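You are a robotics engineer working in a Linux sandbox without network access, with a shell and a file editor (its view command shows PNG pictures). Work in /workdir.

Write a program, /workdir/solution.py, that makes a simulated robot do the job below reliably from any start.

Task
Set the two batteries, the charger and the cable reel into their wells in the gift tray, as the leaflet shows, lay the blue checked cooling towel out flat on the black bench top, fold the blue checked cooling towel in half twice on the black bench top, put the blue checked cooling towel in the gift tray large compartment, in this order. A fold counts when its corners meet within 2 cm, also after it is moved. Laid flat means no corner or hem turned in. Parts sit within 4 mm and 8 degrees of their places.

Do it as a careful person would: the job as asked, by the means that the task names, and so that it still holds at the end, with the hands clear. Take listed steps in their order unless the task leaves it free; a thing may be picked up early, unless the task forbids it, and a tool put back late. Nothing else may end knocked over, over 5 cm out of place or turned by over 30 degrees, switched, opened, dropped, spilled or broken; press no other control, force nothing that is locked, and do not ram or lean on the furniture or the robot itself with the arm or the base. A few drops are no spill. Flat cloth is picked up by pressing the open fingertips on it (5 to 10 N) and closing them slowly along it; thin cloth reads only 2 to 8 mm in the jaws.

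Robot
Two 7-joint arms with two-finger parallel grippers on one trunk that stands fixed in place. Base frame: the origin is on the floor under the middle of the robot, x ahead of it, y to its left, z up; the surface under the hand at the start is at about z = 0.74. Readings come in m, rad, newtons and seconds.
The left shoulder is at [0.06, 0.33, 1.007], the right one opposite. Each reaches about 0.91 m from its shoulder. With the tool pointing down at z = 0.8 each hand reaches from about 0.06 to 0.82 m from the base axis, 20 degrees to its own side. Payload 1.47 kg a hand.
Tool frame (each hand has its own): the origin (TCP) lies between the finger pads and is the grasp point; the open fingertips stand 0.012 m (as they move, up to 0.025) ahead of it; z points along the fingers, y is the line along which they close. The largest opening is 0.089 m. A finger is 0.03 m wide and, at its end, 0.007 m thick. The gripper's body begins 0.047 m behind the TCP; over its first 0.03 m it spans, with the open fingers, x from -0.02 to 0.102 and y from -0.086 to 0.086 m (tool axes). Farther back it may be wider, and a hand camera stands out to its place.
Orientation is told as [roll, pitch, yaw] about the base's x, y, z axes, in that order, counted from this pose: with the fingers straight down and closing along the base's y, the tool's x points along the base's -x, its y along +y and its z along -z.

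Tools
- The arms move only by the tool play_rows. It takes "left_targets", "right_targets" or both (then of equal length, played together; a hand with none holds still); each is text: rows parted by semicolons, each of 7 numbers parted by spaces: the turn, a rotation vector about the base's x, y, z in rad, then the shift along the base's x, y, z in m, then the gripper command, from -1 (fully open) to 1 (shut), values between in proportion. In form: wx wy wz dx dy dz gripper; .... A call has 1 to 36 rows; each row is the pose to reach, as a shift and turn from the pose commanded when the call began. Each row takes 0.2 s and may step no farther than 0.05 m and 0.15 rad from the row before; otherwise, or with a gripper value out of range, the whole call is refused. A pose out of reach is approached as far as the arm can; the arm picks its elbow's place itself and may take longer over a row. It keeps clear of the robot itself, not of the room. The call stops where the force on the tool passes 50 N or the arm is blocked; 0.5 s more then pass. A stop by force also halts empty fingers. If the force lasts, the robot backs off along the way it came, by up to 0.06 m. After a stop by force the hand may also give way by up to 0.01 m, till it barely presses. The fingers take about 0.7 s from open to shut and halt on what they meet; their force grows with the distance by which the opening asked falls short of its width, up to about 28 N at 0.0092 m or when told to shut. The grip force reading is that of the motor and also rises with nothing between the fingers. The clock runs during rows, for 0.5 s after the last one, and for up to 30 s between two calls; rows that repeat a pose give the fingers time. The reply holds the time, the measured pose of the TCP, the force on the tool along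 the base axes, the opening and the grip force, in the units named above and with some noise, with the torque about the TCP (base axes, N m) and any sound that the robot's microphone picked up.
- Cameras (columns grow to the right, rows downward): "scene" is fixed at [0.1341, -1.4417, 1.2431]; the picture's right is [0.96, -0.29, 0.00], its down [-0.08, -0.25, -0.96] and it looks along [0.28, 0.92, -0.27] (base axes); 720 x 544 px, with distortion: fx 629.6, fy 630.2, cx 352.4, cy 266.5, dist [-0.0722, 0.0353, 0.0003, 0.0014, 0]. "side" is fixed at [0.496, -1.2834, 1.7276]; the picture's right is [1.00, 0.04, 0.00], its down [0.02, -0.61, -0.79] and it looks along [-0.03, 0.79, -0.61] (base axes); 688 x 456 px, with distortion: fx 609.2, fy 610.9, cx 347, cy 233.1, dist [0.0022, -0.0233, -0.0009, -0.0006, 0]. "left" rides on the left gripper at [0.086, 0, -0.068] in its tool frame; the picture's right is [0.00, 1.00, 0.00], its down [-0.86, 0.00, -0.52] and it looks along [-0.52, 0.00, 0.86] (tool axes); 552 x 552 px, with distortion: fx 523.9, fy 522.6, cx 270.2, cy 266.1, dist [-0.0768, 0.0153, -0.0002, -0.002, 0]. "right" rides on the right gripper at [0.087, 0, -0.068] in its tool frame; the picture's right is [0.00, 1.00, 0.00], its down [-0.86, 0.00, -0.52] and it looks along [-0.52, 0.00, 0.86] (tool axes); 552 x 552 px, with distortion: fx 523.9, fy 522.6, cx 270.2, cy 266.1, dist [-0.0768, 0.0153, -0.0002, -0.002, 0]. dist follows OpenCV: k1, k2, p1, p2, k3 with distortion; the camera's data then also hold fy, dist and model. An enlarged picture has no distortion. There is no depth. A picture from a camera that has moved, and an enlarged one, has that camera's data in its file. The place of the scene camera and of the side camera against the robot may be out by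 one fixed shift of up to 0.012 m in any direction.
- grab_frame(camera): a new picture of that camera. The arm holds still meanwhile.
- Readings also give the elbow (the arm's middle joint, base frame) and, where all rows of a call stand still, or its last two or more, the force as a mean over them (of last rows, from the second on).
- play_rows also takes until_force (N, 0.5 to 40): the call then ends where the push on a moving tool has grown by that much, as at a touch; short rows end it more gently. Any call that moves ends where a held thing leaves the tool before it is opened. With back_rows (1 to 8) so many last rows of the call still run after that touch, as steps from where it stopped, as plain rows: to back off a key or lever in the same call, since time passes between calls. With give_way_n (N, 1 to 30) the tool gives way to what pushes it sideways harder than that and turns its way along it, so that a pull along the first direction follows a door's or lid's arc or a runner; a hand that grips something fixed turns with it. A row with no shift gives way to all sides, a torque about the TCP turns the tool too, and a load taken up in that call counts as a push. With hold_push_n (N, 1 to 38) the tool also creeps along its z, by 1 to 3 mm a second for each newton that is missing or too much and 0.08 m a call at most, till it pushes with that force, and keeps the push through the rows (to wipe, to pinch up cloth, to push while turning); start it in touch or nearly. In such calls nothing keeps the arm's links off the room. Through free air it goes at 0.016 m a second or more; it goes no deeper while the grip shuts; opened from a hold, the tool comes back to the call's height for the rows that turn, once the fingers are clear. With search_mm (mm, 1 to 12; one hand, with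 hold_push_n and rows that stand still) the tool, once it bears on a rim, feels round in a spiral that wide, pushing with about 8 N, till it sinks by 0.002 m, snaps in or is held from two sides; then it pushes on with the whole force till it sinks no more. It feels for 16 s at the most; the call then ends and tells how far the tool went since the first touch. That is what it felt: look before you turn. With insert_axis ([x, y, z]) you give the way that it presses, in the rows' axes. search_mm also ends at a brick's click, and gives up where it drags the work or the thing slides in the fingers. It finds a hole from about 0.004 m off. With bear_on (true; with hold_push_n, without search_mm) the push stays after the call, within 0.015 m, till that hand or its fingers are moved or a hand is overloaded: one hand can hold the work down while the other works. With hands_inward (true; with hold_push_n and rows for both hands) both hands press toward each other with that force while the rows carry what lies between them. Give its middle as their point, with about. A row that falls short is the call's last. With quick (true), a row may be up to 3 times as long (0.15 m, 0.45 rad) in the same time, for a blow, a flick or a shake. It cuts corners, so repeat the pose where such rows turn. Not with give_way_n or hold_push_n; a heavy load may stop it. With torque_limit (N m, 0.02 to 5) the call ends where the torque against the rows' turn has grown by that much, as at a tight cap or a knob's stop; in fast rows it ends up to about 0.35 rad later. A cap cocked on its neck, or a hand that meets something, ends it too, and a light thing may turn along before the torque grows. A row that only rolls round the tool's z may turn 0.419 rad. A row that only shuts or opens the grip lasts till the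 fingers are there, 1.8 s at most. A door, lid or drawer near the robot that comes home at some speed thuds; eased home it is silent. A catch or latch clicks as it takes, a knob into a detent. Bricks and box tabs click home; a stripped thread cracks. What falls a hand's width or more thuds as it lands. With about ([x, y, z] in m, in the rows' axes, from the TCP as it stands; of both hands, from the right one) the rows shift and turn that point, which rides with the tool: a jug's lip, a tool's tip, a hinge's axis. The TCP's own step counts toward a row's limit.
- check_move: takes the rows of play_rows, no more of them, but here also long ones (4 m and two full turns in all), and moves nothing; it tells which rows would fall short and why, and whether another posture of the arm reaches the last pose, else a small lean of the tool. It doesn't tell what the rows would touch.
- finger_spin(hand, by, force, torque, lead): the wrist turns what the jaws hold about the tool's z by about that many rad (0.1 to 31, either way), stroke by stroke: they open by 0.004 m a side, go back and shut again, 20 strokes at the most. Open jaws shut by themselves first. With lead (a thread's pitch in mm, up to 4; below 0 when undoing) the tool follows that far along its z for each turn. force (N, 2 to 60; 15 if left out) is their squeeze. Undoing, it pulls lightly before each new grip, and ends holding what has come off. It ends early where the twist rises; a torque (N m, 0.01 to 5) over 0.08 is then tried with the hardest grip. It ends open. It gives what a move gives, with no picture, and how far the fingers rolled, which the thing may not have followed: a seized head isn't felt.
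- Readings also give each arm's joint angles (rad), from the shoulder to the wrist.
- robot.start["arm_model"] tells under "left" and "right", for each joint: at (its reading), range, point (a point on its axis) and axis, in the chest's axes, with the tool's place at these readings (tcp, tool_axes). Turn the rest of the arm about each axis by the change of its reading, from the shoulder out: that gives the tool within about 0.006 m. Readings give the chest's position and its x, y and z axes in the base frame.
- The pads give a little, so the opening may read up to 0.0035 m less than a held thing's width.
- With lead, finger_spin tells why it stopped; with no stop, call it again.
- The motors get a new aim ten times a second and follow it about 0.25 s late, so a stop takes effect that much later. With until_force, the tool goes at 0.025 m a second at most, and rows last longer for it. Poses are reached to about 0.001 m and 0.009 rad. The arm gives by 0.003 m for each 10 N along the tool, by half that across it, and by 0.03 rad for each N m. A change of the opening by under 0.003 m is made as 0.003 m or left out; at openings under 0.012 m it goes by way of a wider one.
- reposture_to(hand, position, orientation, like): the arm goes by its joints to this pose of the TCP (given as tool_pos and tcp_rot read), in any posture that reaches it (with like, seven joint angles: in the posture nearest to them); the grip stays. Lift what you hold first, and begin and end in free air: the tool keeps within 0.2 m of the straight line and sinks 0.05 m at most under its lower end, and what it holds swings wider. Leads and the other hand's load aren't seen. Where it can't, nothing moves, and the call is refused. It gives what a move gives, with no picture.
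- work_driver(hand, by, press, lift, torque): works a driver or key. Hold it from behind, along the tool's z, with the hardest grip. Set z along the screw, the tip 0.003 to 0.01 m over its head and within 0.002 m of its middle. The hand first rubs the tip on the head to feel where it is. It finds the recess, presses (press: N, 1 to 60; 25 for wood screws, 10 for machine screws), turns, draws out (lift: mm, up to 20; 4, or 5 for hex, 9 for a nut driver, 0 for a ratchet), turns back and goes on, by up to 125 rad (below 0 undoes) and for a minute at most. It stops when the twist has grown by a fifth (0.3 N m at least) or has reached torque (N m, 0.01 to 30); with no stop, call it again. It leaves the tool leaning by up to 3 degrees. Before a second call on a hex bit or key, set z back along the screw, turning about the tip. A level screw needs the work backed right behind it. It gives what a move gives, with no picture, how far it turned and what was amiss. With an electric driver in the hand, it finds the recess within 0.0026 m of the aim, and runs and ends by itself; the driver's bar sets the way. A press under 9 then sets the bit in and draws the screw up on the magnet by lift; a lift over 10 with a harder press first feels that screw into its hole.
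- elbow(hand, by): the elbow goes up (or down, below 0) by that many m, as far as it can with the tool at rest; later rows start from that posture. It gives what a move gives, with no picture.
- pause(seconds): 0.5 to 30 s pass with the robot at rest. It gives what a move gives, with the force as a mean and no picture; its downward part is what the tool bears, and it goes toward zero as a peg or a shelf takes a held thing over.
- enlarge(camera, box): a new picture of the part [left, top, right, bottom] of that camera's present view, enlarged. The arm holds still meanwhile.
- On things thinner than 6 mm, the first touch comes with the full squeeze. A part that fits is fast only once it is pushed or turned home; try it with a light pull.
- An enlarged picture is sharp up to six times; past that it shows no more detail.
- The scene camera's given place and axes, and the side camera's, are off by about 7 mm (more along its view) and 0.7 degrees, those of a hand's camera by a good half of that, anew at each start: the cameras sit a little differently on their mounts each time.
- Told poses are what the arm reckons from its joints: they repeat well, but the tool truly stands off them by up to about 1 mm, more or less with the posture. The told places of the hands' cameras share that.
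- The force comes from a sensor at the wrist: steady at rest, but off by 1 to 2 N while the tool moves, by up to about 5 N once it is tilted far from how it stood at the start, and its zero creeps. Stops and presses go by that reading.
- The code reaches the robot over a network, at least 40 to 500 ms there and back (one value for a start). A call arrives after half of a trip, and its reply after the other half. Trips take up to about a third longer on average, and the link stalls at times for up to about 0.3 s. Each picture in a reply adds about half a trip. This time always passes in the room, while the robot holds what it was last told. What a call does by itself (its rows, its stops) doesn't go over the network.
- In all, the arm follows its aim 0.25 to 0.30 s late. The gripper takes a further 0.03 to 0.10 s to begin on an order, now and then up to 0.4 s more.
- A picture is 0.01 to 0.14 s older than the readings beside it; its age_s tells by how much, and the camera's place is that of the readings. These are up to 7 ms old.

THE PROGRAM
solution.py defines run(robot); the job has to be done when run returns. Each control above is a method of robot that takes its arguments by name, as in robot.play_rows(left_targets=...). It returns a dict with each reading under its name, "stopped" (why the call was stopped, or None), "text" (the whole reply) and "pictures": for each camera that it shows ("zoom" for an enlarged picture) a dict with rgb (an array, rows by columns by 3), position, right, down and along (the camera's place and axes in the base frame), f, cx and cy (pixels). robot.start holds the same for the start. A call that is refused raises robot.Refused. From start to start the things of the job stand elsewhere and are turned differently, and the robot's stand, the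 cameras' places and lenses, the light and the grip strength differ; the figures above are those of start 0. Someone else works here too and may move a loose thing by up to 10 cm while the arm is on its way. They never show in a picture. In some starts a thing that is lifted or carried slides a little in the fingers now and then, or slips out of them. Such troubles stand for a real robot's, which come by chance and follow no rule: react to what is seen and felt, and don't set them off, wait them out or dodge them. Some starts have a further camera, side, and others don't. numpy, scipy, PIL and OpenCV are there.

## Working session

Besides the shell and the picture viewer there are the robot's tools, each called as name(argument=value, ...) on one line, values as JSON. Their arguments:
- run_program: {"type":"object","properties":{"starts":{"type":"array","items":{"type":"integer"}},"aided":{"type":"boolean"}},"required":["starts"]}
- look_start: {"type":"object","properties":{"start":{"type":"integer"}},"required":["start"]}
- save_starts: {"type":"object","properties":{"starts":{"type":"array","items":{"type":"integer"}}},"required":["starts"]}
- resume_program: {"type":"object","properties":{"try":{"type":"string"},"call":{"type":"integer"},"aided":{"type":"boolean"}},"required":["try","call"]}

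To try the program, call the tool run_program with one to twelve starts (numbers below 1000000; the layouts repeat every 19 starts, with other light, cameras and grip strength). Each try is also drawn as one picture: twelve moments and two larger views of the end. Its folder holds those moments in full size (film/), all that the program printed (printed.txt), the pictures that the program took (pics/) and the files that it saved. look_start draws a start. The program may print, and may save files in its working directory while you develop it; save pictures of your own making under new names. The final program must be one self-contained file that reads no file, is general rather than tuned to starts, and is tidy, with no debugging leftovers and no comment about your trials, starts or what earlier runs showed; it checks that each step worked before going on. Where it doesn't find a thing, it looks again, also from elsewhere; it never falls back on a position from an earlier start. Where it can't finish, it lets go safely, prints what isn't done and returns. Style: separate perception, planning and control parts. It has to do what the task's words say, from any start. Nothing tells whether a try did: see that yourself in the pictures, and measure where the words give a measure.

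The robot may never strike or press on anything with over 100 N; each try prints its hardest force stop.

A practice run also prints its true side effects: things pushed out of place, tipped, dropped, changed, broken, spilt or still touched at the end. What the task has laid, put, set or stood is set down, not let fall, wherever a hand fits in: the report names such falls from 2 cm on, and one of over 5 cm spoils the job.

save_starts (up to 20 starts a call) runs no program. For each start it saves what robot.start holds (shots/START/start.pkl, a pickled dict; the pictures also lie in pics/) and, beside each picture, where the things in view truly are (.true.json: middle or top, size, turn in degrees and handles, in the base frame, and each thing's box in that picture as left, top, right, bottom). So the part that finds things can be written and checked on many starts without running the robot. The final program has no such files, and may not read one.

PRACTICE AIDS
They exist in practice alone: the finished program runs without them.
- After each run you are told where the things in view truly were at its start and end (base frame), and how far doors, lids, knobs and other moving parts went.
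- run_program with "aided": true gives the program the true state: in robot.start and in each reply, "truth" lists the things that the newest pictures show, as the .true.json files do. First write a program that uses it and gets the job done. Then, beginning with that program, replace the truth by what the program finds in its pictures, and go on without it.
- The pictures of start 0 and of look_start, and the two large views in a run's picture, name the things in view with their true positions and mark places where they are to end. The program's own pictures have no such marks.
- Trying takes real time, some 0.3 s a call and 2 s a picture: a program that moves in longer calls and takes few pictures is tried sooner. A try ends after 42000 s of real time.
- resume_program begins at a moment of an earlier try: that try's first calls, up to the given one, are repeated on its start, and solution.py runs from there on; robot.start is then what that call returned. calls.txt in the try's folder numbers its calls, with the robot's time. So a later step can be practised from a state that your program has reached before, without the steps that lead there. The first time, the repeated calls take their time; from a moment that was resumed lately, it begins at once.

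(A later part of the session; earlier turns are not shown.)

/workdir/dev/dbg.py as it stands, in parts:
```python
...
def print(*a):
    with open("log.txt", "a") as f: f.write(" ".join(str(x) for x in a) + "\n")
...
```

```bash
cd /workdir/runs; for d in 096_start* 097_start*; do echo "## $d"; awk '/== tow/{f=1} f&&/== tow|pinched|lifted|touch|towed|packed|centred|in tray|stage|closed/{print substr($0,1,150)} /put_in_tray/{f=0}' $d/log.txt | sed -E 's/\(\(.*\)\) *//' | cut -c1-130; done | head -330
```

```text
## 096_start79
== tow [0.443 0.221] 0.944
  touch 4.000 2.210 5.130 41.881
  touch 5.000 2.033 8.960 9.118
stage 60 pressed [0.44  0.215 0.002] 57.100
stage 61 swept [0.421 0.193 0.002] 13.200
stage 62 shut [0.419 0.191 0.003] 4.800
pinched 4.800
stage 63 lifted [0.414 0.187 0.014] 4.400
stage 64 towed [0.471 0.191 0.02 ] 4.000
stage 65 towed [0.512 0.137 0.02 ] 4.000
stage 66 towed [0.52  0.055 0.029] 4.000
stage 67 towed [ 0.454 -0.177  0.065] 4.000
stage 68 towed [ 0.585 -0.205  0.03 ] 4.000
packed 69 (([ 0.529 -0.14 ] 2.940 0.196 0.150) -0.000) 0,-1,6 0,2,4 0,0,12 -1,0,10 SPREAD 8
centred 70 (([ 0.506 -0.152] 3.120 0.196 0.136) 0.022) 1,-1,6 0,2,4 1,0,12 -1,0,11 SPREAD 8
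in tray 71 [2 2] 1.442 1,-1,6 0,2,4 1,0,12 -1,0,11 SPREAD 8
## 096_start80
## 096_start81
== tow [0.442 0.224] 0.966
  touch 4.000 0.620 4.750 52.610
  touch 5.000 0.630 8.790 16.654
  touch 5.531 0.752 9.370 2.540
stage 68 pressed [0.442 0.219 0.001] 57.500
stage 69 swept [0.421 0.197 0.001] 12.900
stage 70 shut [0.419 0.195 0.002] 4.800
pinched 4.800
stage 71 lifted [0.415 0.192 0.014] 3.700
stage 72 towed [0.47  0.196 0.02 ] 3.700
stage 73 towed [0.514 0.143 0.02 ] 3.700
stage 74 towed [0.523 0.062 0.028] 3.700
stage 75 towed [ 0.457 -0.172  0.065] 3.100
stage 76 towed [ 0.588 -0.2    0.029] 3.100
packed 77 (([ 0.52  -0.137] 3.075 0.192 0.138) 0.012) 2,1,14 -1,-1,13 1,-1,10 -2,1,9 SPREAD 6
in tray 78 [2 4] 1.439 2,1,14 -1,-1,13 1,-1,10 -2,1,9 SPREAD 6
## 096_start82
== tow [0.438 0.223] 0.936
  touch 4.000 2.315 5.390 45.967
  touch 5.000 2.625 8.930 0.710
stage 65 pressed [0.435 0.219 0.003] 57.100
stage 66 swept [0.416 0.196 0.003] 13.200
stage 67 shut [0.414 0.194 0.004] 4.300
pinched 4.300
stage 68 lifted [0.409 0.19  0.012] 3.600
stage 69 towed [0.464 0.194 0.021] 3.600
stage 70 towed [0.507 0.14  0.02 ] 3.600
stage 71 towed [0.517 0.059 0.026] 3.600
stage 72 towed [ 0.459 -0.174  0.065] 3.600
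stage 73 towed [ 0.589 -0.202  0.03 ] 3.600
packed 74 (([ 0.534 -0.142] 2.932 0.194 0.150) -0.001) 0,-3,9 -2,1,4 1,3,16 0,0,14 SPREAD 13
centred 75 (([ 0.507 -0.14 ] 0.014 0.195 0.150) 0.020) 1,-3,9 -2,1,4 1,2,16 0,0,14 SPREAD 12
in tray 76 [1 3] 1.453 1,-3,9 -2,1,4 1,2,16 0,0,14 SPREAD 12
## 096_start83
== tow [0.423 0.204] 0.963
  touch 4.000 2.616 4.650 41.349
  touch 5.000 2.630 8.790 -1.197
stage 64 pressed [0.424 0.201 0.003] 57.200
stage 65 swept [0.402 0.178 0.002] 13.500
stage 66 shut [0.401 0.177 0.004] 6.000
pinched 6.000
stage 67 lifted [0.396 0.173 0.015] 3.600
stage 68 towed [0.453 0.198 0.019] 3.600
stage 69 towed [0.512 0.16  0.021] 3.600
stage 70 towed [0.54  0.077 0.021] 3.600
stage 71 towed [ 0.401 -0.274  0.065] 3.100
stage 72 towed [ 0.536 -0.302  0.029] 3.100
packed 73 (([ 0.469 -0.255] 3.111 0.199 0.156) 0.006) -1,-2,8 -1,4,11 2,0,17 0,-3,12 SPREAD 10
centred 74 (([ 0.459 -0.241] 3.142 0.198 0.156) 0.019) -2,-3,8 -2,4,11 3,0,16 1,-3,12 SPREAD 9
in tray 75 [6 6] 1.443 -2,-3,8 -2,4,11 3,0,16 1,-3,12 SPREAD 9
## 096_start84
== tow [0.492 0.153] 0.954
  touch 4.000 3.216 5.690 20.876
  touch 4.694 3.118 9.320 15.332
  touch 5.139 3.236 9.200 -7.646
stage 99 pressed [0.489 0.148 0.003] 57.100
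stage 100 swept [0.466 0.124 0.002] 15.100
stage 101 shut [0.466 0.123 0.004] 4.300
pinched 4.300
stage 102 lifted [0.461 0.12  0.014] 4.100
stage 103 towed [0.522 0.134 0.019] 4.100
stage 104 towed [0.572 0.091 0.021] 4.100
stage 105 towed [0.593 0.003 0.019] 4.100
stage 106 towed [ 0.504 -0.323  0.065] 3.600
stage 107 towed [ 0.636 -0.353  0.03 ] 3.600
packed 108 (([ 0.577 -0.306] 2.965 0.195 0.138) 0.001) 1,-5,8 1,2,10 2,3,12 -3,-1,13 SPREAD 9
centred 109 (([ 0.558 -0.283] 3.142 0.194 0.150) 0.015) 1,-4,7 0,3,10 1,3,12 -3,-1,12 SPREAD 9
in tray 110 [2 3] 1.448 1,-4,7 0,3,10 1,3,12 -3,-1,12 SPREAD 9
## 096_start85
## 096_start86
## 096_start87
== tow [0.494 0.186] 0.957
  touch 4.000 3.518 5.200 42.398
  touch 5.000 3.528 8.750 3.093
stage 59 pressed [0.495 0.18  0.004] 56.400
stage 60 swept [0.474 0.159 0.003] 15.100
stage 61 shut [0.472 0.157 0.004] 3.900
pinched 3.900
stage 62 lifted [0.468 0.153 0.014] 3.600
stage 63 towed [0.527 0.167 0.02 ] 3.600
stage 64 towed [0.574 0.123 0.019] 3.600
stage 65 towed [0.595 0.04  0.021] 3.600
stage 66 towed [ 0.51  -0.277  0.065] 3.100
stage 67 towed [ 0.641 -0.305  0.03 ] 3.100
packed 68 (([ 0.582 -0.243] 3.005 0.199 0.151) 0.000) -1,1,10 -3,-1,4 2,1,18 1,-1,17 SPREAD 15
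centred 69 (([ 0.563 -0.242] 3.142 0.192 0.150) 0.023) -1,0,10 -3,-1,4 3,1,18 1,-1,17 SPREAD 15
in tray 70 [0 4] 1.450 -1,0,10 -3,-1,4 3,1,18 1,-1,17 SPREAD 15
## 096_start88
== tow [0.494 0.18 ] 1.034
  touch 4.000 1.920 5.550 30.705
  touch 5.000 1.825 9.740 4.944
stage 69 pressed [0.49  0.172 0.002] 56.800
stage 70 swept [0.472 0.149 0.002] 13.300
stage 71 shut [0.469 0.146 0.002] 4.800
pinched 4.800
stage 72 lifted [0.466 0.143 0.014] 4.400
stage 73 towed [0.522 0.16  0.02 ] 4.400
stage 74 towed [0.573 0.121 0.02 ] 4.400
stage 75 towed [0.599 0.039 0.021] 4.400
stage 76 towed [ 0.508 -0.276  0.064] 4.100
stage 77 towed [ 0.638 -0.301  0.03 ] 4.100
packed 78 (([ 0.578 -0.233] 2.923 0.190 0.138) 0.001) 0,1,11 -4,-3,8 4,1,8 0,2,7 SPREAD 9
centred 79 (([ 0.561 -0.24 ] 3.113 0.190 0.137) 0.025) 0,1,11 -4,-4,8 3,1,8 0,1,7 SPREAD 9
in tray 80 [3 4] 1.450 0,1,11 -4,-4,8 3,1,8 0,1,7 SPREAD 9
## 096_start89
== tow [0.442 0.231] 0.976
  touch 4.000 1.913 5.530 19.700
  touch 4.635 1.917 9.020 -2.426
stage 61 pressed [0.44  0.22  0.002] 58.000
stage 62 swept [0.42  0.197 0.002] 14.000
stage 63 shut [0.416 0.195 0.003] 6.500
pinched 6.500
stage 64 lifted [0.412 0.192 0.015] 4.300
stage 65 towed [0.47  0.203 0.02 ] 4.300
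stage 66 towed [0.519 0.157 0.019] 4.300
stage 67 towed [0.538 0.071 0.02 ] 4.300
stage 68 towed [ 0.454 -0.223  0.065] 4.300
stage 69 towed [ 0.587 -0.253  0.03 ] 4.300
packed 70 (([ 0.537 -0.191] 2.921 0.195 0.150) -0.003) 2,-4,6 1,2,4 1,2,12 -3,-1,5 SPREAD 9
centred 71 (([ 0.51 -0.19] 3.142 0.194 0.150) 0.021) 2,-3,6 0,2,4 0,2,12 -3,-2,5 SPREAD 9
in tray 72 [1 5] 1.455 2,-3,6 0,2,4 0,2,12 -3,-2,5 SPREAD 9
## 096_start90
== tow [0.499 0.196] 0.911
  touch 4.000 0.913 2.890 15.588
  touch 4.429 0.615 7.920 -1.939
stage 79 pressed [0.497 0.185 0.001] 56.800
stage 80 swept [0.473 0.165 0.   ] 10.000
stage 81 shut [0.471 0.163 0.001] 4.800
pinched 4.800
stage 82 lifted [0.468 0.16  0.014] 4.400
stage 83 towed [0.526 0.16  0.02 ] 4.400
stage 84 towed [0.565 0.11  0.02 ] 4.400
stage 85 towed [0.574 0.026 0.02 ] 4.400
stage 86 towed [ 0.501 -0.223  0.065] 4.400
stage 87 towed [ 0.638 -0.254  0.03 ] 4.400
packed 88 (([ 0.586 -0.191] 2.963 0.195 0.138) -0.001) -2,0,4 -1,2,5 0,2,11 4,-3,21 SPREAD 18
centred 89 (([ 0.562 -0.192] 3.100 0.195 0.138) 0.022) -3,0,4 -1,2,5 -1,2,11 3,-3,21 SPREAD 18
in tray 90 [ 1 -1] 1.433 -3,0,4 -1,2,5 -1,2,11 3,-3,21 SPREAD 18
## 097_start100
== tow [0.448 0.231] 0.959
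  touch 4.000 3.407 2.660 13.384
  touch 4.319 2.625 6.560 12.807
  touch 4.619 2.522 8.000 8.027
pinched 4.400
packed 74 (([ 0.53  -0.139] 3.017 0.190 0.140) 0.002) 4,-1,21 -6,-5,12 5,2,14 -3,4,4 SPREAD 19
centred 75 (([ 0.529 -0.14 ] 3.007 0.189 0.140) 0.005) 2,-2,18 -5,-5,11 5,2,14 -1,4,4 SPREAD 16
centred 76 (([ 0.527 -0.139] 3.009 0.189 0.141) 0.005) 2,-2,18 -5,-5,11 5,2,14 -1,4,4 SPREAD 16
centred 77 (([ 0.526 -0.139] 3.048 0.190 0.141) 0.008) 2,-2,18 -5,-5,11 5,2,14 -1,5,4 SPREAD 16
in tray 78 [6 3] 1.439 2,-2,18 -5,-5,11 5,2,14 -1,5,4 SPREAD 16
== tow [0.452 0.23 ] 0.905
  touch 4.000 2.418 1.920 -3.825
pinched 4.000
packed 149 (([ 0.533 -0.134] 2.930 0.187 0.150) 0.003) 2,1,19 -3,-5,24 0,3,6 0,0,7 SPREAD 20
centred 150 (([ 0.534 -0.134] 2.938 0.187 0.151) 0.005) 2,1,18 -3,-5,23 0,3,6 0,0,7 SPREAD 19
centred 151 (([ 0.533 -0.134] 2.941 0.187 0.151) 0.002) 2,1,18 -3,-5,23 0,3,6 0,0,7 SPREAD 19
centred 152 (([ 0.533 -0.134] 2.941 0.186 0.151) 0.005) 2,1,18 -3,-5,23 0,3,6 0,0,7 SPREAD 19
in tray 153 [4 1] 1.370 2,1,18 -3,-5,23 0,3,6 0,0,7 SPREAD 19
## 097_start101
== tow [0.447 0.232] 0.930
  touch 4.000 2.418 4.810 34.010
  touch 5.000 2.427 9.170 9.552
pinched 2.800
packed 72 (([ 0.519 -0.129] 3.142 0.196 0.174) 0.000) 3,22,19 4,15,20 -5,-16,8 -2,-20,21 SPREAD 42
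== tow [0.443 0.22 ] 0.926
  touch 4.000 2.416 4.090 20.939
  touch 4.697 1.728 8.490 6.852
pinched 7.200
packed 158 (([ 0.517 -0.138] 3.075 0.202 0.134) 0.021) -6,3,4 -6,-4,10 2,-5,12 10,5,17 SPREAD 20
in tray 159 [ 4 10] 1.447 -6,3,4 -6,-4,10 2,-5,12 10,5,17 SPREAD 20
## 097_start102
## 097_start91
== tow [0.445 0.229] 0.966
  touch 4.000 2.513 5.940 26.843
  touch 4.992 2.625 9.440 -3.260
pinched 6.500
packed 59 (([ 0.519 -0.201] 3.114 0.192 0.143) 0.015) 3,-3,11 -2,-5,7 1,4,6 -2,4,4 SPREAD 10
in tray 60 [4 7] 1.432 3,-3,11 -2,-5,7 1,4,6 -2,4,4 SPREAD 10
== tow [0.443 0.237] 0.971
  touch 4.000 2.511 6.240 47.835
  touch 5.000 2.730 9.870 10.582
pinched 6.500
packed 92 (([ 0.522 -0.197] 3.023 0.192 0.139) 0.007) 4,1,11 -2,-3,7 -1,-2,6 -2,3,4 SPREAD 9
in tray 93 [2 5] 1.453 4,1,11 -2,-3,7 -1,-2,6 -2,3,4 SPREAD 9
## 097_start92
== tow [0.42  0.167] 0.932
  touch 4.000 2.519 5.900 23.564
  touch 4.828 2.525 9.410 2.555
pinched 3.600
packed 105 (([ 0.461 -0.306] 0.085 0.195 0.146) 0.003) 8,-1,11 -2,-7,6 1,2,6 -8,6,4 SPREAD 18
centred 106 (([ 0.457 -0.294] 3.142 0.196 0.146) 0.023) 9,-1,11 -2,-7,6 1,2,6 -8,6,4 SPREAD 19
in tray 107 [ 6 14] 1.435 9,-1,11 -2,-7,6 1,2,6 -8,6,4 SPREAD 19
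== tow [0.421 0.154] 0.923
  touch 4.000 2.316 5.080 29.047
  touch 5.000 2.324 8.620 -6.025
pinched 3.200
packed 147 (([ 0.464 -0.301] 0.067 0.195 0.144) 0.011) -2,6,4 1,5,8 0,-5,13 0,-6,19 SPREAD 19
in tray 148 [9 0] 1.427 -2,6,4 1,5,8 0,-5,13 0,-6,19 SPREAD 19
## 097_start93
== tow [0.421 0.249] 1.002
  touch 4.000 1.718 3.230 47.278
  touch 5.000 1.628 7.740 4.100
pinched 6.000
packed 95 (([ 0.477 -0.192] 3.017 0.199 0.154) 0.001) -4,-1,6 -4,6,4 6,-1,18 2,-4,16 SPREAD 19
centred 96 (([ 0.467 -0.19 ] 3.094 0.200 0.155) 0.014) -4,-1,6 -3,6,4 5,-1,18 2,-4,16 SPREAD 18
in tray 97 [5 7] 1.441 -4,-1,6 -3,6,4 5,-1,18 2,-4,16 SPREAD 18
## 097_start94
== tow [0.495 0.112] 0.911
  touch 4.000 2.013 4.970 -21.226
pinched 3.900
packed 97 (([ 0.637 -0.337] 2.965 0.198 0.139) -0.002) -1,3,4 1,1,6 -4,-1,11 3,-3,21 SPREAD 18
centred 98 (([ 0.607 -0.343] 3.142 0.198 0.136) 0.023) -1,2,4 1,1,6 -4,-1,11 3,-1,22 SPREAD 19
in tray 99 [3 4] 1.361 -1,2,4 1,1,6 -4,-1,11 3,-1,22 SPREAD 19
## 097_start95
== tow [0.428 0.209] 0.965
  touch 4.000 2.523 5.460 35.355
  touch 5.000 2.530 8.860 25.423
  touch 6.013 2.554 8.630 -11.155
pinched 4.100
packed 59 (([ 0.452 -0.249] 3.142 0.198 0.158) 0.010) -8,17,6 -4,13,11 4,-17,8 8,-14,18 SPREAD 37
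in tray 60 [-4 11] 1.273 -8,17,6 -4,13,11 4,-17,8 8,-14,18 SPREAD 37
== tow [0.427 0.207] 0.952
  touch 4.000 2.620 5.330 37.709
  touch 5.000 2.630 9.180 12.723
  touch 5.315 2.640 8.990 -7.166
pinched 6.900
packed 94 (([ 0.461 -0.257] 0.067 0.198 0.159) 0.000) 2,-8,8 7,-4,14 -7,9,4 -2,3,13 SPREAD 20
centred 95 (([ 0.46  -0.239] 0.034 0.197 0.159) 0.016) 1,-7,8 6,-3,14 -7,9,4 -2,3,13 SPREAD 20
in tray 96 [13 12] 1.449 1,-7,8 6,-3,14 -7,9,4 -2,3,13 SPREAD 20
== tow [0.422 0.208] 0.962
  touch 4.000 2.718 3.850 53.502
  touch 5.000 2.530 8.040 7.255
pinched 7.100
packed 139 (([ 0.481 -0.24 ] 3.009 0.200 0.151) -0.001) -3,2,10 -1,5,10 3,1,15 0,-7,16 SPREAD 13
centred 140 (([ 0.463 -0.24 ] 3.108 0.200 0.151) 0.021) -3,1,9 -1,4,9 3,1,15 1,-7,16 SPREAD 13
in tray 141 [4 6] 1.451 -3,1,9 -1,4,9 3,1,15 1,-7,16 SPREAD 13
## 097_start96
== tow [0.545 0.117] 0.983
  touch 4.000 1.917 6.910 31.683
  touch 5.000 2.027 9.960 2.706
pinched 5.200
packed 108 (([ 0.616 -0.316] 0.043 0.199 0.153) -0.004) 0,6,9 -2,6,9 5,-4,16 -1,-8,15 SPREAD 14
centred 109 (([ 0.61  -0.295] 0.031 0.198 0.158) 0.014) -1,5,9 -3,5,8 4,-4,17 -1,-7,16 SPREAD 15
in tray 110 [10  5] 1.446 -1,5,9 -3,5,8 4,-4,17 -1,-7,16 SPREAD 15
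## 097_start97
== tow [0.544 0.123] 0.970
  touch 4.000 2.415 6.520 53.170
  touch 5.000 2.628 10.240 8.680
pinched 4.000
packed 73 (([ 0.62  -0.294] 3.072 0.192 0.137) 0.011) 3,1,14 -2,-1,13 2,-2,10 -2,1,5 SPREAD 10
in tray 74 [2 5] 1.446 3,1,14 -2,-1,13 2,-2,10 -2,1,5 SPREAD 10
== tow [0.545 0.132] 0.907
  touch 4.000 2.518 5.630 28.374
  touch 5.000 2.525 9.570 6.596
pinched 2.700
packed 148 (([ 0.607 -0.298] 0.022 0.198 0.154) 0.012) -4,11,4 -3,9,6 3,-8,8 3,-11,10 SPREAD 24
in tray 149 [18  8] 1.426 -4,11,4 -3,9,6 3,-8,8 3,-11,10 SPREAD 24
## 097_start98
## 097_start99
== tow [0.447 0.231] 0.940
  touch 4.000 2.211 4.280 13.428
  touch 4.321 2.018 8.880 -3.990
pinched 6.800
packed 89 (([ 0.529 -0.202] 2.976 0.192 0.158) 0.002) -2,-8,14 6,-4,19 -5,8,4 1,4,6 SPREAD 22
centred 90 (([ 0.511 -0.19 ] 3.142 0.190 0.156) 0.019) 0,-8,13 6,-4,19 -5,7,4 0,4,6 SPREAD 22
in tray 91 [8 5] 1.437 0,-8,13 6,-4,19 -5,7,4 0,4,6 SPREAD 22
```

```bash
cd /workdir/runs; diff 096_start79/solution.py 097_start91/solution.py | cut -c1-190; grep -n "^def stage" -A8 096_start79/solution.py
```

```text
1067c1067
< TWO_LAYER_GRIP = Grip(0.06, 0.044, 9, 0.002, slack=0.012)
---
> TWO_LAYER_GRIP = Grip(0.06, 0.044, 9, 0.002, slide=0.005, slack=0.012)  # a taut lift would drag the top layer
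1094,1099d1093
< def holding_pose(hand, corner):
<     """The pose in which both fingers hold the layers together beside the near edge, at its right corner."""
<     along, across = corner.edges[::-1]
<     return tip_pose(hand, corner.p + 0.055 * along + 0.03 * across, 0.008, jaw_yaw(hand, Corner(corner.p, along)), opening=0.03)
< 
< 
1778d1771
<         stage(self, hand, "pressed")
1780d1772
<         stage(self, hand, "swept")
1783d1774
<         stage(self, hand, "shut")
1790d1780
<         stage(self, hand, "lifted")
1860,1871d1849
<     @contextlib.contextmanager
<     def held_down(self, hand, pose):
<         """Has a hand bear on the towel while the other works on it."""
<         arms = self.arms
<         arms.approach({hand: pose.shifted(0.05 * UP)})
<         arms.move({hand: pose}, step=0.012)
<         arms.move({hand: pose}, settle=3, hold_push_n=6, bear_on=True)
<         try:
<             yield
<         finally:
<             arms.move({hand: arms.pose[hand].at_z(0.85)})
< 
2129,2135c2107
<             _D.stages = True
<             cloth.hover_over({"left": TWO_LAYER_GRIP}, {"left": spot}, {"left": jaw_yaw("left", spot)})
<             with cloth.held_down("right", holding_pose("right", corner)) if VARIANT[0] else contextlib.nullcontext():
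<                 start = self.take_both_layers("left", spot)
<             cloth.bench.park("right")
<             stage(cloth, "left", "unheld")
<             _D.stages = False
---
>             start = self.take_both_layers("left", spot)
2149,2151c2121,2123
<         """Pinches an end of the towel until its lower layer no longer stays behind. Returns the pose at the pinch."""
<         cloth, grip, yaw = self.cloth, replace(TWO_LAYER_GRIP, slide=VARIANT[1]), jaw_yaw(hand, spot)
<         stage(cloth, hand, "hover")
---
>         """Pinches an end of the towel until the jaws are full and no layer stays behind. Returns the pose at the pinch."""
>         cloth, grip, yaw = self.cloth, TWO_LAYER_GRIP, jaw_yaw(hand, spot)
>         cloth.hover_over({hand: grip}, {hand: spot}, {hand: yaw})
2153,2157c2125,2131
<             start = cloth.pinch(hand, grip, spot, yaw)
<             if not cloth.sheet(cloth.eyes.look(hand)).covers(spot.p + 0.01 * spot.inward):
<                 return start
<             note("left behind", _D.n - 1)
<             self.arms.move({hand: [start, grip.start(hand, spot, yaw)]}, jaw=0.012)
---
>             with contextlib.suppress(Slipped):
>                 start = cloth.pinch(hand, grip, spot, yaw)
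>                 note("lifted", self.arms.opening(hand) * 1000)
>                 if self.arms.opening(hand) > 0.0032 and not cloth.sheet(cloth.eyes.look(hand)).covers(spot.p + 0.01 * spot.inward):
>                     return start
>                 note("left behind", _D.n - 1)
>                 self.arms.move({hand: [start, grip.start(hand, spot, yaw)]}, jaw=0.012)
2163,2166c2137,2143
<         hold, strokes = brushing_plan(corner)
<         with self.cloth.held_down("left", hold):
<             for start, end in strokes:
<                 self.cloth.brush("right", start, end)
---
>         arms, (hold, strokes) = self.arms, brushing_plan(corner)
>         arms.approach({"left": hold.shifted(0.05 * UP)})
>         arms.move({"left": hold}, step=0.012)
>         arms.move({"left": hold}, settle=3, hold_push_n=6, bear_on=True)
>         for start, end in strokes:
>             self.cloth.brush("right", start, end)
>         arms.move({"left": arms.pose["left"].at_z(0.85)})
2169,2171c2146,2148
<         """Whether the open corner feels no thicker than the rest, as it would with a hidden tip tucked under."""
<         *at_corner, inside = self.cloth.feel_thickness("left", corner, (0.037, 0.028, 0.02, 0.012, 0.005, 0.075))
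<         return max(at_corner) < inside + 0.0045
---
>         """Whether the open corner feels as it should: a hidden layer that ends short makes it thin, a tucked one thick."""
>         behind, tip, inside = self.cloth.feel_thickness("left", corner, (0.037, 0.02, 0.075))
>         return tip > (behind + inside) / 2 + 0.00015 and max(tip, behind) < inside + 0.003
2215d2191
<                 _D.stages = True
2221,2225c2197
<                 path = towing_path(hand, start, bearing, tray)
<                 for part in (path[:3], path[3:7], path[7:12], path[12:-8], path[-8:]) if len(path) > 21 else [path]:
<                     cloth.carry({hand: part}, step=0.025)
<                     stage(cloth, hand, "towed")
<                 _D.stages = False
---
>                 cloth.carry({hand: towing_path(hand, start, bearing, tray)}, step=0.025)
2259c2231
<         return room_in_compartment(seen, tray) > 0.0 and top.score > 0.8 and top.gap_to(outer) < 0.016
---
>         return room_in_compartment(seen, tray) > 0.0 and top.score > 0.8 and top.gap_to(outer) < 0.015
2266c2238
<     for lap in range(LAPS):
---
>     for lap in range(5):
2304c2276
< class _D: stages = False; n = 0; calls = 0; truth = None; arms = None; area = None
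---
> class _D: n = 0; calls = 0; truth = None; arms = None; area = None
2357,2360c2329
< LAPS = 1; CAP = 3300; VARIANT = [0, 0.]
< def stage(cloth, hand, tag):
<     if not _D.stages: return
<     cloth.eyes.look(hand); note('stage', _D.n - 1, tag, tips_of(cloth.arms.pose[hand]), cloth.arms.opening(hand) * 1000)
---
> CAP = 11000
2388c2357,2362
<             _D.calls += 1; return v(**k)
---
>             _D.calls += 1
>             try: r = v(**k)
>             except s._r.Refused as e:
>                 pickle.dump((n, k, None), open('record.pkl', 'ab')); note('REFUSED', n, str(e)[:100]); raise
>             pickle.dump((n, k, {a: b for a, b in r.items() if a not in ('pictures', 'truth', 'text')}), open('record.pkl', 'ab'))
>             return r
2422c2396,2414
< trace(ClothHandler, 'shake_out'); trace(Folder, 'put_in_tray')
---
> trace(ClothHandler, 'shake_out'); trace(Folder, 'put_in_tray', 'fold_twice')
> FORCE = True
> def force(name):
>     f = getattr(Folder, name); n = [0]
>     def g(s):
>         r = f(s); n[0] += 1
>         if n[0] == 1 and not _D.again: note('FORCED', name, r); return False
>         return r
>     setattr(Folder, name, g)
> _D.again = False
> _so = ClothHandler.shake_out
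> def _shake(s):
>     _D.again = _D.again or _D.folded; return _so(s)
> ClothHandler.shake_out = _shake
> _D.folded = False
> _fi = Folder.__init__
> def _finit(s, *a):
>     _D.again = _D.folded; _D.folded = True; _fi(s, *a)
> Folder.__init__ = _finit
2426,2427c2418,2419
<     k = int(m[1]) if m else int(abs(robot.start['left_tool_pos'][0] + robot.start['right_tool_pos'][1]) * 1e4 + .5)
<     VARIANT[:] = [(0, .005), (1, 0.), (1, .005)][k % 3]; note('VARIANT', VARIANT, os.getcwd())
---
>     if FORCE: force('put_in_tray' if not m or int(m[1]) % 3 else 'fold_twice')
>     pickle.dump({a: b for a, b in robot.start.items() if a not in ('pictures', 'truth', 'text')}, open('record.pkl', 'wb'))
2358:def stage(cloth, hand, tag):
2359-    if not _D.stages: return
2360-    cloth.eyes.look(hand); note('stage', _D.n - 1, tag, tips_of(cloth.arms.pose[hand]), cloth.arms.opening(hand) * 1000)
2361-mm = lambda v: (np.asarray(v) * 1000).round().astype(int)
2362-def tips():
2363-    t = [t for t in _D.truth or [] if 'towel' in t['name']]
2364-    if not t: return ''
2365-    c = np.array(t[0]['own_corners']); D = np.linalg.norm(c[:, None] - c, axis=2); f = lambda v: '%d,%d,%d' % tuple(mm(v))
2366-    if D.max() < .15: return ' '.join(f(v - [*c.mean(0)[:2], .741]) for v in c) + ' SPREAD %.0f' % (D.max() * 1000)
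```

```bash
cd /workdir/runs; for d in 096_start* 097_start*; do echo "## $d"; awk '/^align/{a=$0} /^survey/{s=$0} /^feel/{f=$0} /== tow/{sub(/.*\]\) */,"",s); print "  ",substr(a,1,60),"|",s,"|",f} /^in tray/{print "     ->",$0}' $d/log.txt | cut -c1-200; done
```

```text
## 096_start79
   align ([-1  2] 1.429 show [-4 -1]) | survey 56 call 343 0.250 ([147. 195. 149. 195.] 1 (0 1 1 1)) 1,2,2 -2,-2,0 1,-1,9 1,1,7 SPREAD 9 | feel [4.861 4.961 4.561 4.161 3.661 3.061]
     -> in tray 71 [2 2] 1.442 1,-1,6 0,2,4 1,0,12 -1,0,11 SPREAD 8
## 096_start80
## 096_start81
   align ([ 2 -2] 1.437 show [-2 -5]) | survey 64 call 392 0.252 ([147. 198. 150. 193.] 3 (0 3 1 1)) -1,1,11 1,1,9 1,0,6 0,-2,5 SPREAD 7 | feel [4.861 5.061 4.661 4.261 3.661 3.161]
     -> in tray 78 [2 4] 1.439 2,1,14 -1,-1,13 1,-1,10 -2,1,9 SPREAD 6
## 096_start82
   align ([ 2 -2] 1.430 show [-2 -6]) | survey 61 call 348 0.250 ([148. 195. 148. 194.] 3 (0 0 0 1)) 2,2,5 -1,-3,0 -1,1,11 0,2,9 SPREAD 12 | feel [4.561 5.061 4.461 4.361 3.361 3.361]
     -> in tray 76 [1 3] 1.453 1,-3,9 -2,1,4 1,2,16 0,0,14 SPREAD 12
## 096_start83
   align ([-1 -2] 1.429 show [-4 -4]) | survey 60 call 369 0.252 ([150. 197. 148. 192.] 2 (0 3 0 0)) 4,0,3 -3,-2,7 -2,1,12 0,2,9 SPREAD 11 | feel [5.061 4.861 4.661 4.061 3.061 3.461]
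     -> in tray 75 [6 6] 1.443 -2,-3,8 -2,4,11 3,0,16 1,-3,12 SPREAD 9
## 096_start84
   align ([-2  2] 1.438 show [-5 -1]) | survey 95 call 499 0.255 ([150. 198. 148. 195.] 2 (2 1 2 0)) 4,3,3 -3,1,7 -1,-1,7 1,-2,7 SPREAD 8 | feel [4.861 5.061 4.761 4.461 3.061 3.361]
     -> in tray 110 [2 3] 1.448 1,-4,7 0,3,10 1,3,12 -3,-1,12 SPREAD 9
## 096_start85
## 096_start86
## 096_start87
   align ([2 0] 1.439 show [-2 -3]) | survey 55 call 325 0.252 ([147. 196. 150. 195.] 2 (0 2 2 0)) -1,0,4 2,-4,0 1,1,13 0,3,11 SPREAD 14 | feel [5.261 5.261 5.361 4.861 4.161 3.961]
     -> in tray 70 [0 4] 1.450 -1,0,10 -3,-1,4 3,1,18 1,-1,17 SPREAD 15
## 096_start88
   align ([2 1] 1.403 show [ -2 -10]) | survey 65 call 413 0.251 ([146. 196. 148. 200.] 1 (6 0 2 0)) 2,2,7 3,-4,4 -3,3,4 -2,0,3 SPREAD 9 | feel [4.861 4.761 4.661 3.761 2.461 3.361]
     -> in tray 80 [3 4] 1.450 0,1,11 -4,-4,8 3,1,8 0,1,7 SPREAD 9
## 096_start89
   align ([2 2] 1.423 show [-1 -5]) | survey 57 call 329 0.254 ([146. 198. 147. 202.] 2 (3 0 0 1)) 3,3,2 -3,1,0 -2,0,9 2,-2,1 SPREAD 9 | feel [4.661 4.861 4.661 4.261 3.561 3.562]
     -> in tray 72 [1 5] 1.455 2,-3,6 0,2,4 0,2,12 -3,-2,5 SPREAD 9
## 096_start90
   align ([2 2] 1.429 show [-2 -3]) | survey 75 call 502 0.248 ([146. 196. 148. 194.] 2 (2 0 2 3)) 2,-4,0 -3,1,0 -1,1,8 1,2,14 SPREAD 15 | feel [5.261 5.561 5.161 4.761 4.061 3.561]
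     -> in tray 90 [ 1 -1] 1.433 -3,0,4 -1,2,5 -1,2,11 3,-3,21 SPREAD 18
## 097_start100
   align ([ 1 -1] 1.412 show [-5 -4]) | survey 70 call 472 0.251 ([150. 195. 146. 196.] 1 (4 0 0 0)) -1,3,16 5,-2,8 -4,4,8 -1,-5,0 SPREAD 18 | feel [5.061 4.861 3.661]
     -> in tray 78 [6 3] 1.439 2,-2,18 -5,-5,11 5,2,14 -1,5,4 SPREAD 16
   align ([0 5] 1.240 show [-6 -1]) | survey 145 call 1343 0.251 ([145. 200. 149. 193.] 3 (2 1 1 0)) -3,4,12 4,-2,17 -1,-2,2 0,0,3 SPREAD 16 | feel [5.261 4.761 3.661]
     -> in tray 153 [4 1] 1.370 2,1,18 -3,-5,23 0,3,6 0,0,7 SPREAD 19
## 097_start101
   align ([-2  4] 1.431 show [-4 -1]) | survey 68 call 437 0.251 ([147. 197. 148. 196.] 1 (1 1 3 0)) -2,-3,0 0,0,7 -1,2,8 4,2,18 SPREAD 20 | feel [5.161 4.761 3.061]
   align ([-1  2] 1.438 show [-3 -2]) | survey 154 call 1441 0.251 ([149. 200. 148. 192.] 3 (1 6 0 1)) -2,-3,0 1,-1,7 2,2,8 -1,3,17 SPREAD 18 | feel [5.061 4.861 3.161]
     -> in tray 159 [ 4 10] 1.447 -6,3,4 -6,-4,10 2,-5,12 10,5,17 SPREAD 20
## 097_start102
## 097_start91
   align ([2 1] 1.391 show [-3 -5]) | survey 55 call 386 0.248 ([146. 196. 146. 195.] 1 (1 2 0 0)) 3,2,5 4,-1,2 -5,1,1 -2,-1,0 SPREAD 8 | feel [5.161 5.061 3.262]
     -> in tray 60 [4 7] 1.432 3,-3,11 -2,-5,7 1,4,6 -2,4,4 SPREAD 10
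   align ([ 0 -1] 1.436 show [-4 -5]) | survey 88 call 751 0.248 ([147. 196. 146. 193.] 2 (0 3 1 0)) 1,3,7 2,1,3 0,-1,2 -4,-2,0 SPREAD 10 | feel [4.961 4.661 3.161]
     -> in tray 93 [2 5] 1.453 4,1,11 -2,-3,7 -1,-2,6 -2,3,4 SPREAD 9
## 097_start92
   align ([-1  0] 1.442 show [-4 -4]) | survey 101 call 775 0.252 ([151. 195. 147. 194.] 4 (1 3 1 0)) 1,2,9 4,-1,2 -3,2,2 -2,-4,0 SPREAD 11 | feel [5.261 5.161 3.561]
     -> in tray 107 [ 6 14] 1.435 9,-1,11 -2,-7,6 1,2,6 -8,6,4 SPREAD 19
   align ([-1  2] 1.431 show [-5  0]) | survey 143 call 1268 0.250 ([150. 197. 146. 194.] 1 (2 3 2 0)) -4,-1,0 -2,1,2 3,0,10 4,-1,16 SPREAD 18 | feel [5.262 5.061 3.761]
     -> in tray 148 [9 0] 1.427 -2,6,4 1,5,8 0,-5,13 0,-6,19 SPREAD 19
## 097_start93
   align ([ 2 -1] 1.410 show [-2 -5]) | survey 91 call 695 0.253 ([148. 199. 149. 194.] 1 (0 5 0 0)) 1,-2,2 -3,-4,0 0,4,14 3,4,11 SPREAD 16 | feel [4.761 4.761 3.461]
     -> in tray 97 [5 7] 1.441 -4,-1,6 -3,6,4 5,-1,18 2,-4,16 SPREAD 18
## 097_start94
   align ([3 0] 1.021 show [-3 -6]) | survey 93 call 582 0.256 ([147. 201. 151. 196.] 3 (1 6 0 2)) -1,-1,0 -3,3,0 -1,-5,5 4,3,17 SPREAD 18 | feel [4.661 4.361 3.261]
     -> in tray 99 [3 4] 1.361 -1,2,4 1,1,6 -4,-1,11 3,-1,22 SPREAD 19
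## 097_start95
   align ([ 0 -3] 1.438 show [-3 -5]) | survey 55 call 368 0.253 ([148. 197. 149. 195.] 2 (0 4 1 0)) -2,-5,0 -2,1,5 4,1,5 0,3,15 SPREAD 17 | feel [4.861 4.362 3.461]
     -> in tray 60 [-4 11] 1.273 -8,17,6 -4,13,11 4,-17,8 8,-14,18 SPREAD 37
   align ([-1 -3] 1.448 show [-3 -7]) | survey 90 call 739 0.255 ([150. 198. 149. 197.] 1 (3 4 1 0)) 7,0,6 -2,4,11 -4,-4,0 0,0,6 SPREAD 14 | feel [4.961 4.661 3.461]
     -> in tray 96 [13 12] 1.449 1,-7,8 6,-3,14 -7,9,4 -2,3,13 SPREAD 20
   align ([-1 -2] 1.441 show [-4 -5]) | survey 135 call 1244 0.250 ([149. 198. 145. 195.] 2 (0 8 0 1)) -3,-4,5 -4,1,3 -1,1,12 7,1,11 SPREAD 13 | feel [4.861 4.661 3.661]
     -> in tray 141 [4 6] 1.451 -3,1,9 -1,4,9 3,1,15 1,-7,16 SPREAD 13
## 097_start96
   align ([-1 -2] 1.434 show [-5 -5]) | survey 104 call 969 0.254 ([149. 198. 149. 194.] 2 (0 4 1 1)) -4,1,5 -1,-4,5 0,2,13 6,0,9 SPREAD 11 | feel [4.861 4.861 3.761]
     -> in tray 110 [10  5] 1.446 -1,5,9 -3,5,8 4,-4,17 -1,-7,16 SPREAD 15
## 097_start97
   align ([2 0] 1.446 show [-2 -3]) | survey 69 call 554 0.249 ([147. 195. 148. 193.] 1 (0 0 1 1)) -3,2,9 2,0,8 2,2,4 -1,-3,0 SPREAD 10 | feel [5.161 4.861 3.261]
     -> in tray 74 [2 5] 1.446 3,1,14 -2,-1,13 2,-2,10 -2,1,5 SPREAD 10
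   align ([2 2] 1.440 show [-3 -2]) | survey 144 call 1414 0.247 ([148. 194. 146. 194.] 1 (3 2 2 0)) 0,2,0 0,-2,0 1,1,4 -1,-1,5 SPREAD 6 | feel [4.962 4.761 3.661]
     -> in tray 149 [18  8] 1.426 -4,11,4 -3,9,6 3,-8,8 3,-11,10 SPREAD 24
## 097_start98
## 097_start99
   align ([2 0] 1.447 show [-1 -3]) | survey 85 call 744 0.249 ([147. 196. 146. 194.] 2 (0 0 2 1)) 6,0,8 -1,4,14 -3,-6,0 -1,2,2 SPREAD 17 | feel [4.862 4.562 3.461]
     -> in tray 91 [8 5] 1.437 0,-8,13 6,-4,19 -5,7,4 0,4,6 SPREAD 22
```

```bash
cd /workdir/dev; cat > /tmp/d1.py <<'E'
import glob,re,numpy as np
rows=[]
for d in sorted(glob.glob('/workdir/runs/09[2-7]_start*')):
    try: L=open(d+'/log.txt').read().split('\n')
    except: continue
    show=None;cur=None;lap=0;bench=None
    for l in L:
        if l.startswith('== lap'): lap=int(l.split()[-1])
        if l.startswith('align'):
            m=re.findall(r'show \[ *(-?\d+) +(-?\d+)\]',l)
            if m: show=-np.array(m[-1],int)
        if l.startswith('survey') and 'SPREAD' in l: bench=l
        if l.startswith('== tow'):
            cur=dict(run=d[-11:].replace('_start','s').strip('/s'),lap=lap,show=show,touch=[],pin=[],bench=bench,xy=l[7:]); rows.append(cur)
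        elif cur is not None:
            if l.startswith('  touch'): cur['touch'].append([float(x) for x in l.split()[1:]])
            if l.startswith('pinched'): cur['pin'].append(float(l.split()[1]))
            if l.startswith('hover'): cur['hover']=l
            if l.startswith('packed'): cur['packed']=l
            if l.startswith('in tray'): cur['tray']=np.array(re.findall(r'\[ *(-?\d+) +(-?\d+)\]',l)[0],int)
            if 'put_in_tray' in l: cur=None
def corners(l):
    m=re.findall(r'(-?\d+),(-?\d+),(-?\d+)',l or ''); return np.array(m,float) if len(m)==4 else None
for r in rows:
    b,p=corners(r['bench']),corners(r.get('packed'))
    dr=None
    if b is not None and p is not None:
        # flap = two highest on the bench (mean z)
        pairs=[((0,1),(2,3)),((2,3),(0,1)),((0,3),(1,2)),((1,2),(0,3))]
        f,ba=max(pairs,key=lambda q:b[list(q[0]),2].mean()-b[list(q[1]),2].mean())
        ob=b[list(f),:2].mean(0)-b[list(ba),:2].mean(0); op=p[list(f),:2].mean(0)-p[list(ba),:2].mean(0)
        dr=np.array([-op[1],op[0]])-ob
    t=r['touch'][-1] if r['touch'] else [0]*4
    print(r['run'],r['lap'],'show',r['show'],'tray',r.get('tray'),'drift',None if dr is None else dr.round().astype(int),'|',None if dr is None else int(np.linalg.norm(dr)),'| n',len(r['touch']),'thick %.1f z %.1f F %.1f lev %.0f'%tuple(t),'pin',r['pin'], re.sub(r'.*\] \[','[',r.get('hover',''))[:34])
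E
python3 /tmp/d1.py
```

```text
Traceback (most recent call last):
  File "/tmp/d1.py", line 16, in <module>
    if l.startswith('  touch'): cur['touch'].append([float(x) for x in l.split()[1:]])
                                                     ~~~~~^^^
ValueError: could not convert string to float: '(4.000'
```

```bash
cd /workdir/dev; sed -i "s/cur\['touch'\].append(\[float(x) for x in l.split()\[1:\]\])/cur['touch'].append([float(x) for x in re.findall(r'-?[0-9.]+',l)][:4])/" /tmp/d1.py; python3 /tmp/d1.py; grep -A8 "== tow" ../runs/092_start31/log.txt | cut -c1-150
```

```text
092s31 0 show None tray [2 6] drift [0 2] | 2 | n 2 thick 5.0 z 2.4 F 8.2 lev -4 pin [8.0] [3.515 1.631] 1.525 1.256
092s32 0 show None tray [6 9] drift [8 0] | 8 | n 2 thick 4.3 z 2.1 F 9.5 lev 7 pin [3.2] [ 4.991 -5.342] 2.952 1.346
092s36 0 show None tray [6 3] drift [0 0] | 0 | n 2 thick 5.0 z 2.2 F 8.8 lev -15 pin [6.4] [ 2.328 -3.532] 2.452 1.223
094s50 0 show None tray [2 5] drift [-2  3] | 3 | n 2 thick 4.3 z 2.3 F 8.8 lev -7 pin [6.8] [11.204 -7.994] 2.768 1.217
094s51 0 show None tray [6 5] drift [3 0] | 3 | n 2 thick 5.0 z 2.5 F 8.9 lev 9 pin [4.0] [ 2.385 -3.076] 2.101 1.392
094s54 0 show None tray [2 3] drift [-1  0] | 1 | n 2 thick 5.0 z 2.6 F 9.2 lev 4 pin [6.0] [ 5.051 -2.164] 2.223 1.354
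094s55 0 show None tray [1 3] drift [0 3] | 3 | n 2 thick 4.8 z 1.6 F 9.6 lev 7 pin [7.2] [ 3.011 -9.007] 0.000 1.268
094s56 1 show None tray [5 5] drift [2 0] | 2 | n 2 thick 5.0 z 1.9 F 8.6 lev 3 pin [4.8] [ 2.891 -4.694] 2.120 1.256
094s57 0 show None tray [0 6] drift [-1  2] | 1 | n 2 thick 4.9 z 2.4 F 9.3 lev 1 pin [6.5] [ 8.913 -6.917] 4.174 1.328
094s58 0 show None tray [1 5] drift [ 2 -1] | 2 | n 2 thick 4.8 z 2.0 F 8.7 lev -6 pin [6.4] [ 1.104 -6.035] 1.760 1.326
094s60 0 show None tray [1 5] drift [1 0] | 1 | n 3 thick 5.2 z 1.9 F 9.1 lev 4 pin [7.1] [ 2.51  -5.878] 1.757 1.218
094s61 1 show None tray [4 3] drift [ 2 -1] | 1 | n 1 thick 4.0 z 2.0 F 5.0 lev 0 pin [5.1] [ 4.945 -6.487] 1.680 1.337
095s67 0 show [5 4] tray [6 7] drift [1 0] | 1 | n 2 thick 5.0 z 2.1 F 8.9 lev 4 pin [6.1] [1.055 0.525] 2.724 1.354
095s68 0 show [4 3] tray [4 3] drift [-1  0] | 1 | n 2 thick 5.0 z 2.0 F 8.8 lev 9 pin [6.0] [ 2.617 -3.583] 1.663 1.322
095s69 0 show [6 4] tray [7 3] drift [1 0] | 1 | n 7 thick 11.7 z 4.2 F 8.2 lev 35 pin [5.0] [ 6.309 -4.566] 1.514 1.322
095s70 0 show [2 3] tray [16  8] drift [14  6] | 15 | n 2 thick 5.0 z 2.5 F 8.4 lev 12 pin [5.9] [ 4.259 -0.299] 2.425 1.352
095s71 0 show [ 3 11] tray [8 8] drift [ 1 -1] | 1 | n 2 thick 4.4 z 2.7 F 9.6 lev 7 pin [6.9] [ 6.311 -3.895] 1.561 1.277
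095s73 0 show [3 2] tray [26  2] drift [22  0] | 22 | n 2 thick 5.0 z 1.8 F 9.9 lev -2 pin [6.0] [ 4.021 -1.048] 3.123 1.212
095s74 0 show [5 7] tray [4 7] drift [-2  0] | 2 | n 3 thick 5.5 z 2.3 F 9.7 lev -2 pin [6.7] [-0.308 -2.344] 0.699 1.284
095s75 0 show [4 2] tray [5 3] drift [2 0] | 1 | n 3 thick 5.5 z 1.8 F 9.3 lev 3 pin [6.8] [5.296 1.235] 2.892 1.305
095s77 0 show [3 5] tray [ 4 11] drift [2 3] | 3 | n 1 thick 4.0 z 2.4 F 5.7 lev 8 pin [12.0] [ 2.546 -1.463] 1.206 1.190
095s78 0 show [9 8] tray [11  5] drift [-2 -4] | 4 | n 2 thick 4.6 z 1.7 F 9.4 lev -4 pin [4.9] [ 5.621 -5.257] 0.356 1.290
096s79 0 show [4 1] tray [2 2] drift [-1  0] | 1 | n 2 thick 5.0 z 2.0 F 9.0 lev 9 pin [4.8] [ 1.841 -2.154] 2.503 1.311
096s81 0 show [2 5] tray [2 4] drift [ 0 -1] | 1 | n 3 thick 5.5 z 0.8 F 9.4 lev 3 pin [4.8] [ 3.07  -0.765] 2.826 1.347
096s82 0 show [2 6] tray [1 3] drift [-2  0] | 1 | n 2 thick 5.0 z 2.6 F 8.9 lev 1 pin [4.3] [ 1.233 -0.452] 2.075 1.284
096s83 0 show [4 4] tray [6 6] drift [4 0] | 4 | n 2 thick 5.0 z 2.6 F 8.8 lev -1 pin [6.0] [3.925 0.98 ] 3.325 1.279
096s84 0 show [5 1] tray [2 3] drift [-2  2] | 2 | n 3 thick 5.1 z 3.2 F 9.2 lev -8 pin [4.3] [ 0.31  -0.974] 2.505 1.278
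096s87 0 show [2 3] tray [0 4] drift [0 0] | 0 | n 2 thick 5.0 z 3.5 F 8.8 lev 3 pin [3.9] [ 4.476 -1.762] 3.017 1.290
096s88 0 show [ 2 10] tray [3 4] drift [-2 -2] | 2 | n 2 thick 5.0 z 1.8 F 9.7 lev 5 pin [4.8] [ 0.375 -3.38 ] 0.597 1.372
096s89 0 show [1 5] tray [1 5] drift [-2  0] | 1 | n 2 thick 4.6 z 1.9 F 9.0 lev -2 pin [6.5] [ 1.322 -8.362] 0.000 1.297
096s90 0 show [2 3] tray [ 1 -1] drift [1 0] | 1 | n 2 thick 4.4 z 0.6 F 7.9 lev -2 pin [4.8] [ 2.006 -7.246] 0.287 1.377
97s100 0 show [5 4] tray [6 3] drift [ 2 -3] | 3 | n 3 thick 4.6 z 2.5 F 8.0 lev 8 pin [4.4] [ 4.224 -1.899] 2.193 1.369
97s100 2 show [6 1] tray [4 1] drift [ 2 -2] | 3 | n 1 thick 4.0 z 2.4 F 1.9 lev -4 pin [4.0] [ 4.376 -7.755] 1.164 1.300
97s101 0 show [4 1] tray None drift [ 34 -10] | 35 | n 2 thick 5.0 z 2.4 F 9.2 lev 10 pin [2.8] [ 3.833 -2.195] 3.227 1.300
97s101 2 show [3 2] tray [ 4 10] drift [-2  8] | 7 | n 2 thick 4.7 z 1.7 F 8.5 lev 7 pin [7.2] [ 5.642 -0.241] 2.931 1.322
097s91 0 show [3 5] tray [4 7] drift [1 0] | 1 | n 2 thick 5.0 z 2.6 F 9.4 lev -3 pin [6.5] [ 4.175 -1.518] 2.588 1.366
097s91 1 show [4 5] tray [2 5] drift [-2 -1] | 2 | n 2 thick 5.0 z 2.7 F 9.9 lev 11 pin [6.5] [3.657 0.548] 3.434 1.300
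097s92 1 show [4 4] tray [ 6 14] drift [3 5] | 5 | n 2 thick 4.8 z 2.5 F 9.4 lev 3 pin [3.6] [4.113 0.668] 3.918 1.254
097s92 2 show [5 0] tray [9 0] drift [4 1] | 4 | n 2 thick 5.0 z 2.3 F 8.6 lev -6 pin [3.2] [1.094 0.505] 1.680 1.343
097s93 1 show [2 5] tray [5 7] drift [2 1] | 2 | n 2 thick 5.0 z 1.6 F 7.7 lev 4 pin [6.0] [ 6.183 -0.87 ] 3.388 1.316
097s94 0 show [3 6] tray [3 4] drift [0 2] | 1 | n 1 thick 4.0 z 2.0 F 5.0 lev -21 pin [3.9] [  3.304 -10.954] 1.192 1.288
097s95 0 show [3 5] tray [-4 11] drift [26  8] | 27 | n 3 thick 6.0 z 2.6 F 8.6 lev -11 pin [4.1] [4.492 0.954] 3.337 1.364
097s95 1 show [3 7] tray [13 12] drift [8 5] | 9 | n 3 thick 5.3 z 2.6 F 9.0 lev -7 pin [6.9] [5.137 0.275] 3.386 1.252
097s95 2 show [4 5] tray [4 6] drift [0 1] | 1 | n 2 thick 5.0 z 2.5 F 8.0 lev 7 pin [7.1] [6.395 0.724] 2.761 1.340
097s96 2 show [5 5] tray [10  5] drift [6 0] | 6 | n 2 thick 5.0 z 2.0 F 10.0 lev 3 pin [5.2] [ 2.678 -1.16 ] 2.885 1.259
097s97 0 show [2 3] tray [2 5] drift [ 0 -1] | 1 | n 2 thick 5.0 z 2.6 F 10.2 lev 9 pin [4.0] [3.264 1.366] 2.272 1.358
097s97 2 show [3 2] tray [18  8] drift [20  6] | 20 | n 2 thick 5.0 z 2.5 F 9.6 lev 7 pin [2.7] [2.93  2.303] 2.999 1.354
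097s99 1 show [1 3] tray [8 5] drift [8 0] | 7 | n 2 thick 4.3 z 2.0 F 8.9 lev -4 pin [6.8] [ 1.723 -6.352] 1.012 1.141
== tow [0.492 0.189] 0.956
hover right 74 [0.492 0.189] [3.515 1.631] 1.525 1.256
  touch (4.000 3.009 4.050 32.128)
  touch (5.000 2.433 8.150 -3.559)
pinched 8.000
packed 75 (([ 0.575 -0.249] 3.060 0.201 0.149) 0.007) -3,0,9 -3,1,7 2,-1,15 4,-1,13 SPREAD 10
in tray 76 [2 6] 1.427 -3,0,9 -3,1,7 2,-1,15 4,-1,13 SPREAD 10
< put_in_tray snap 77 t 1160 real 3849 True
END 1165.500 3853.359
```

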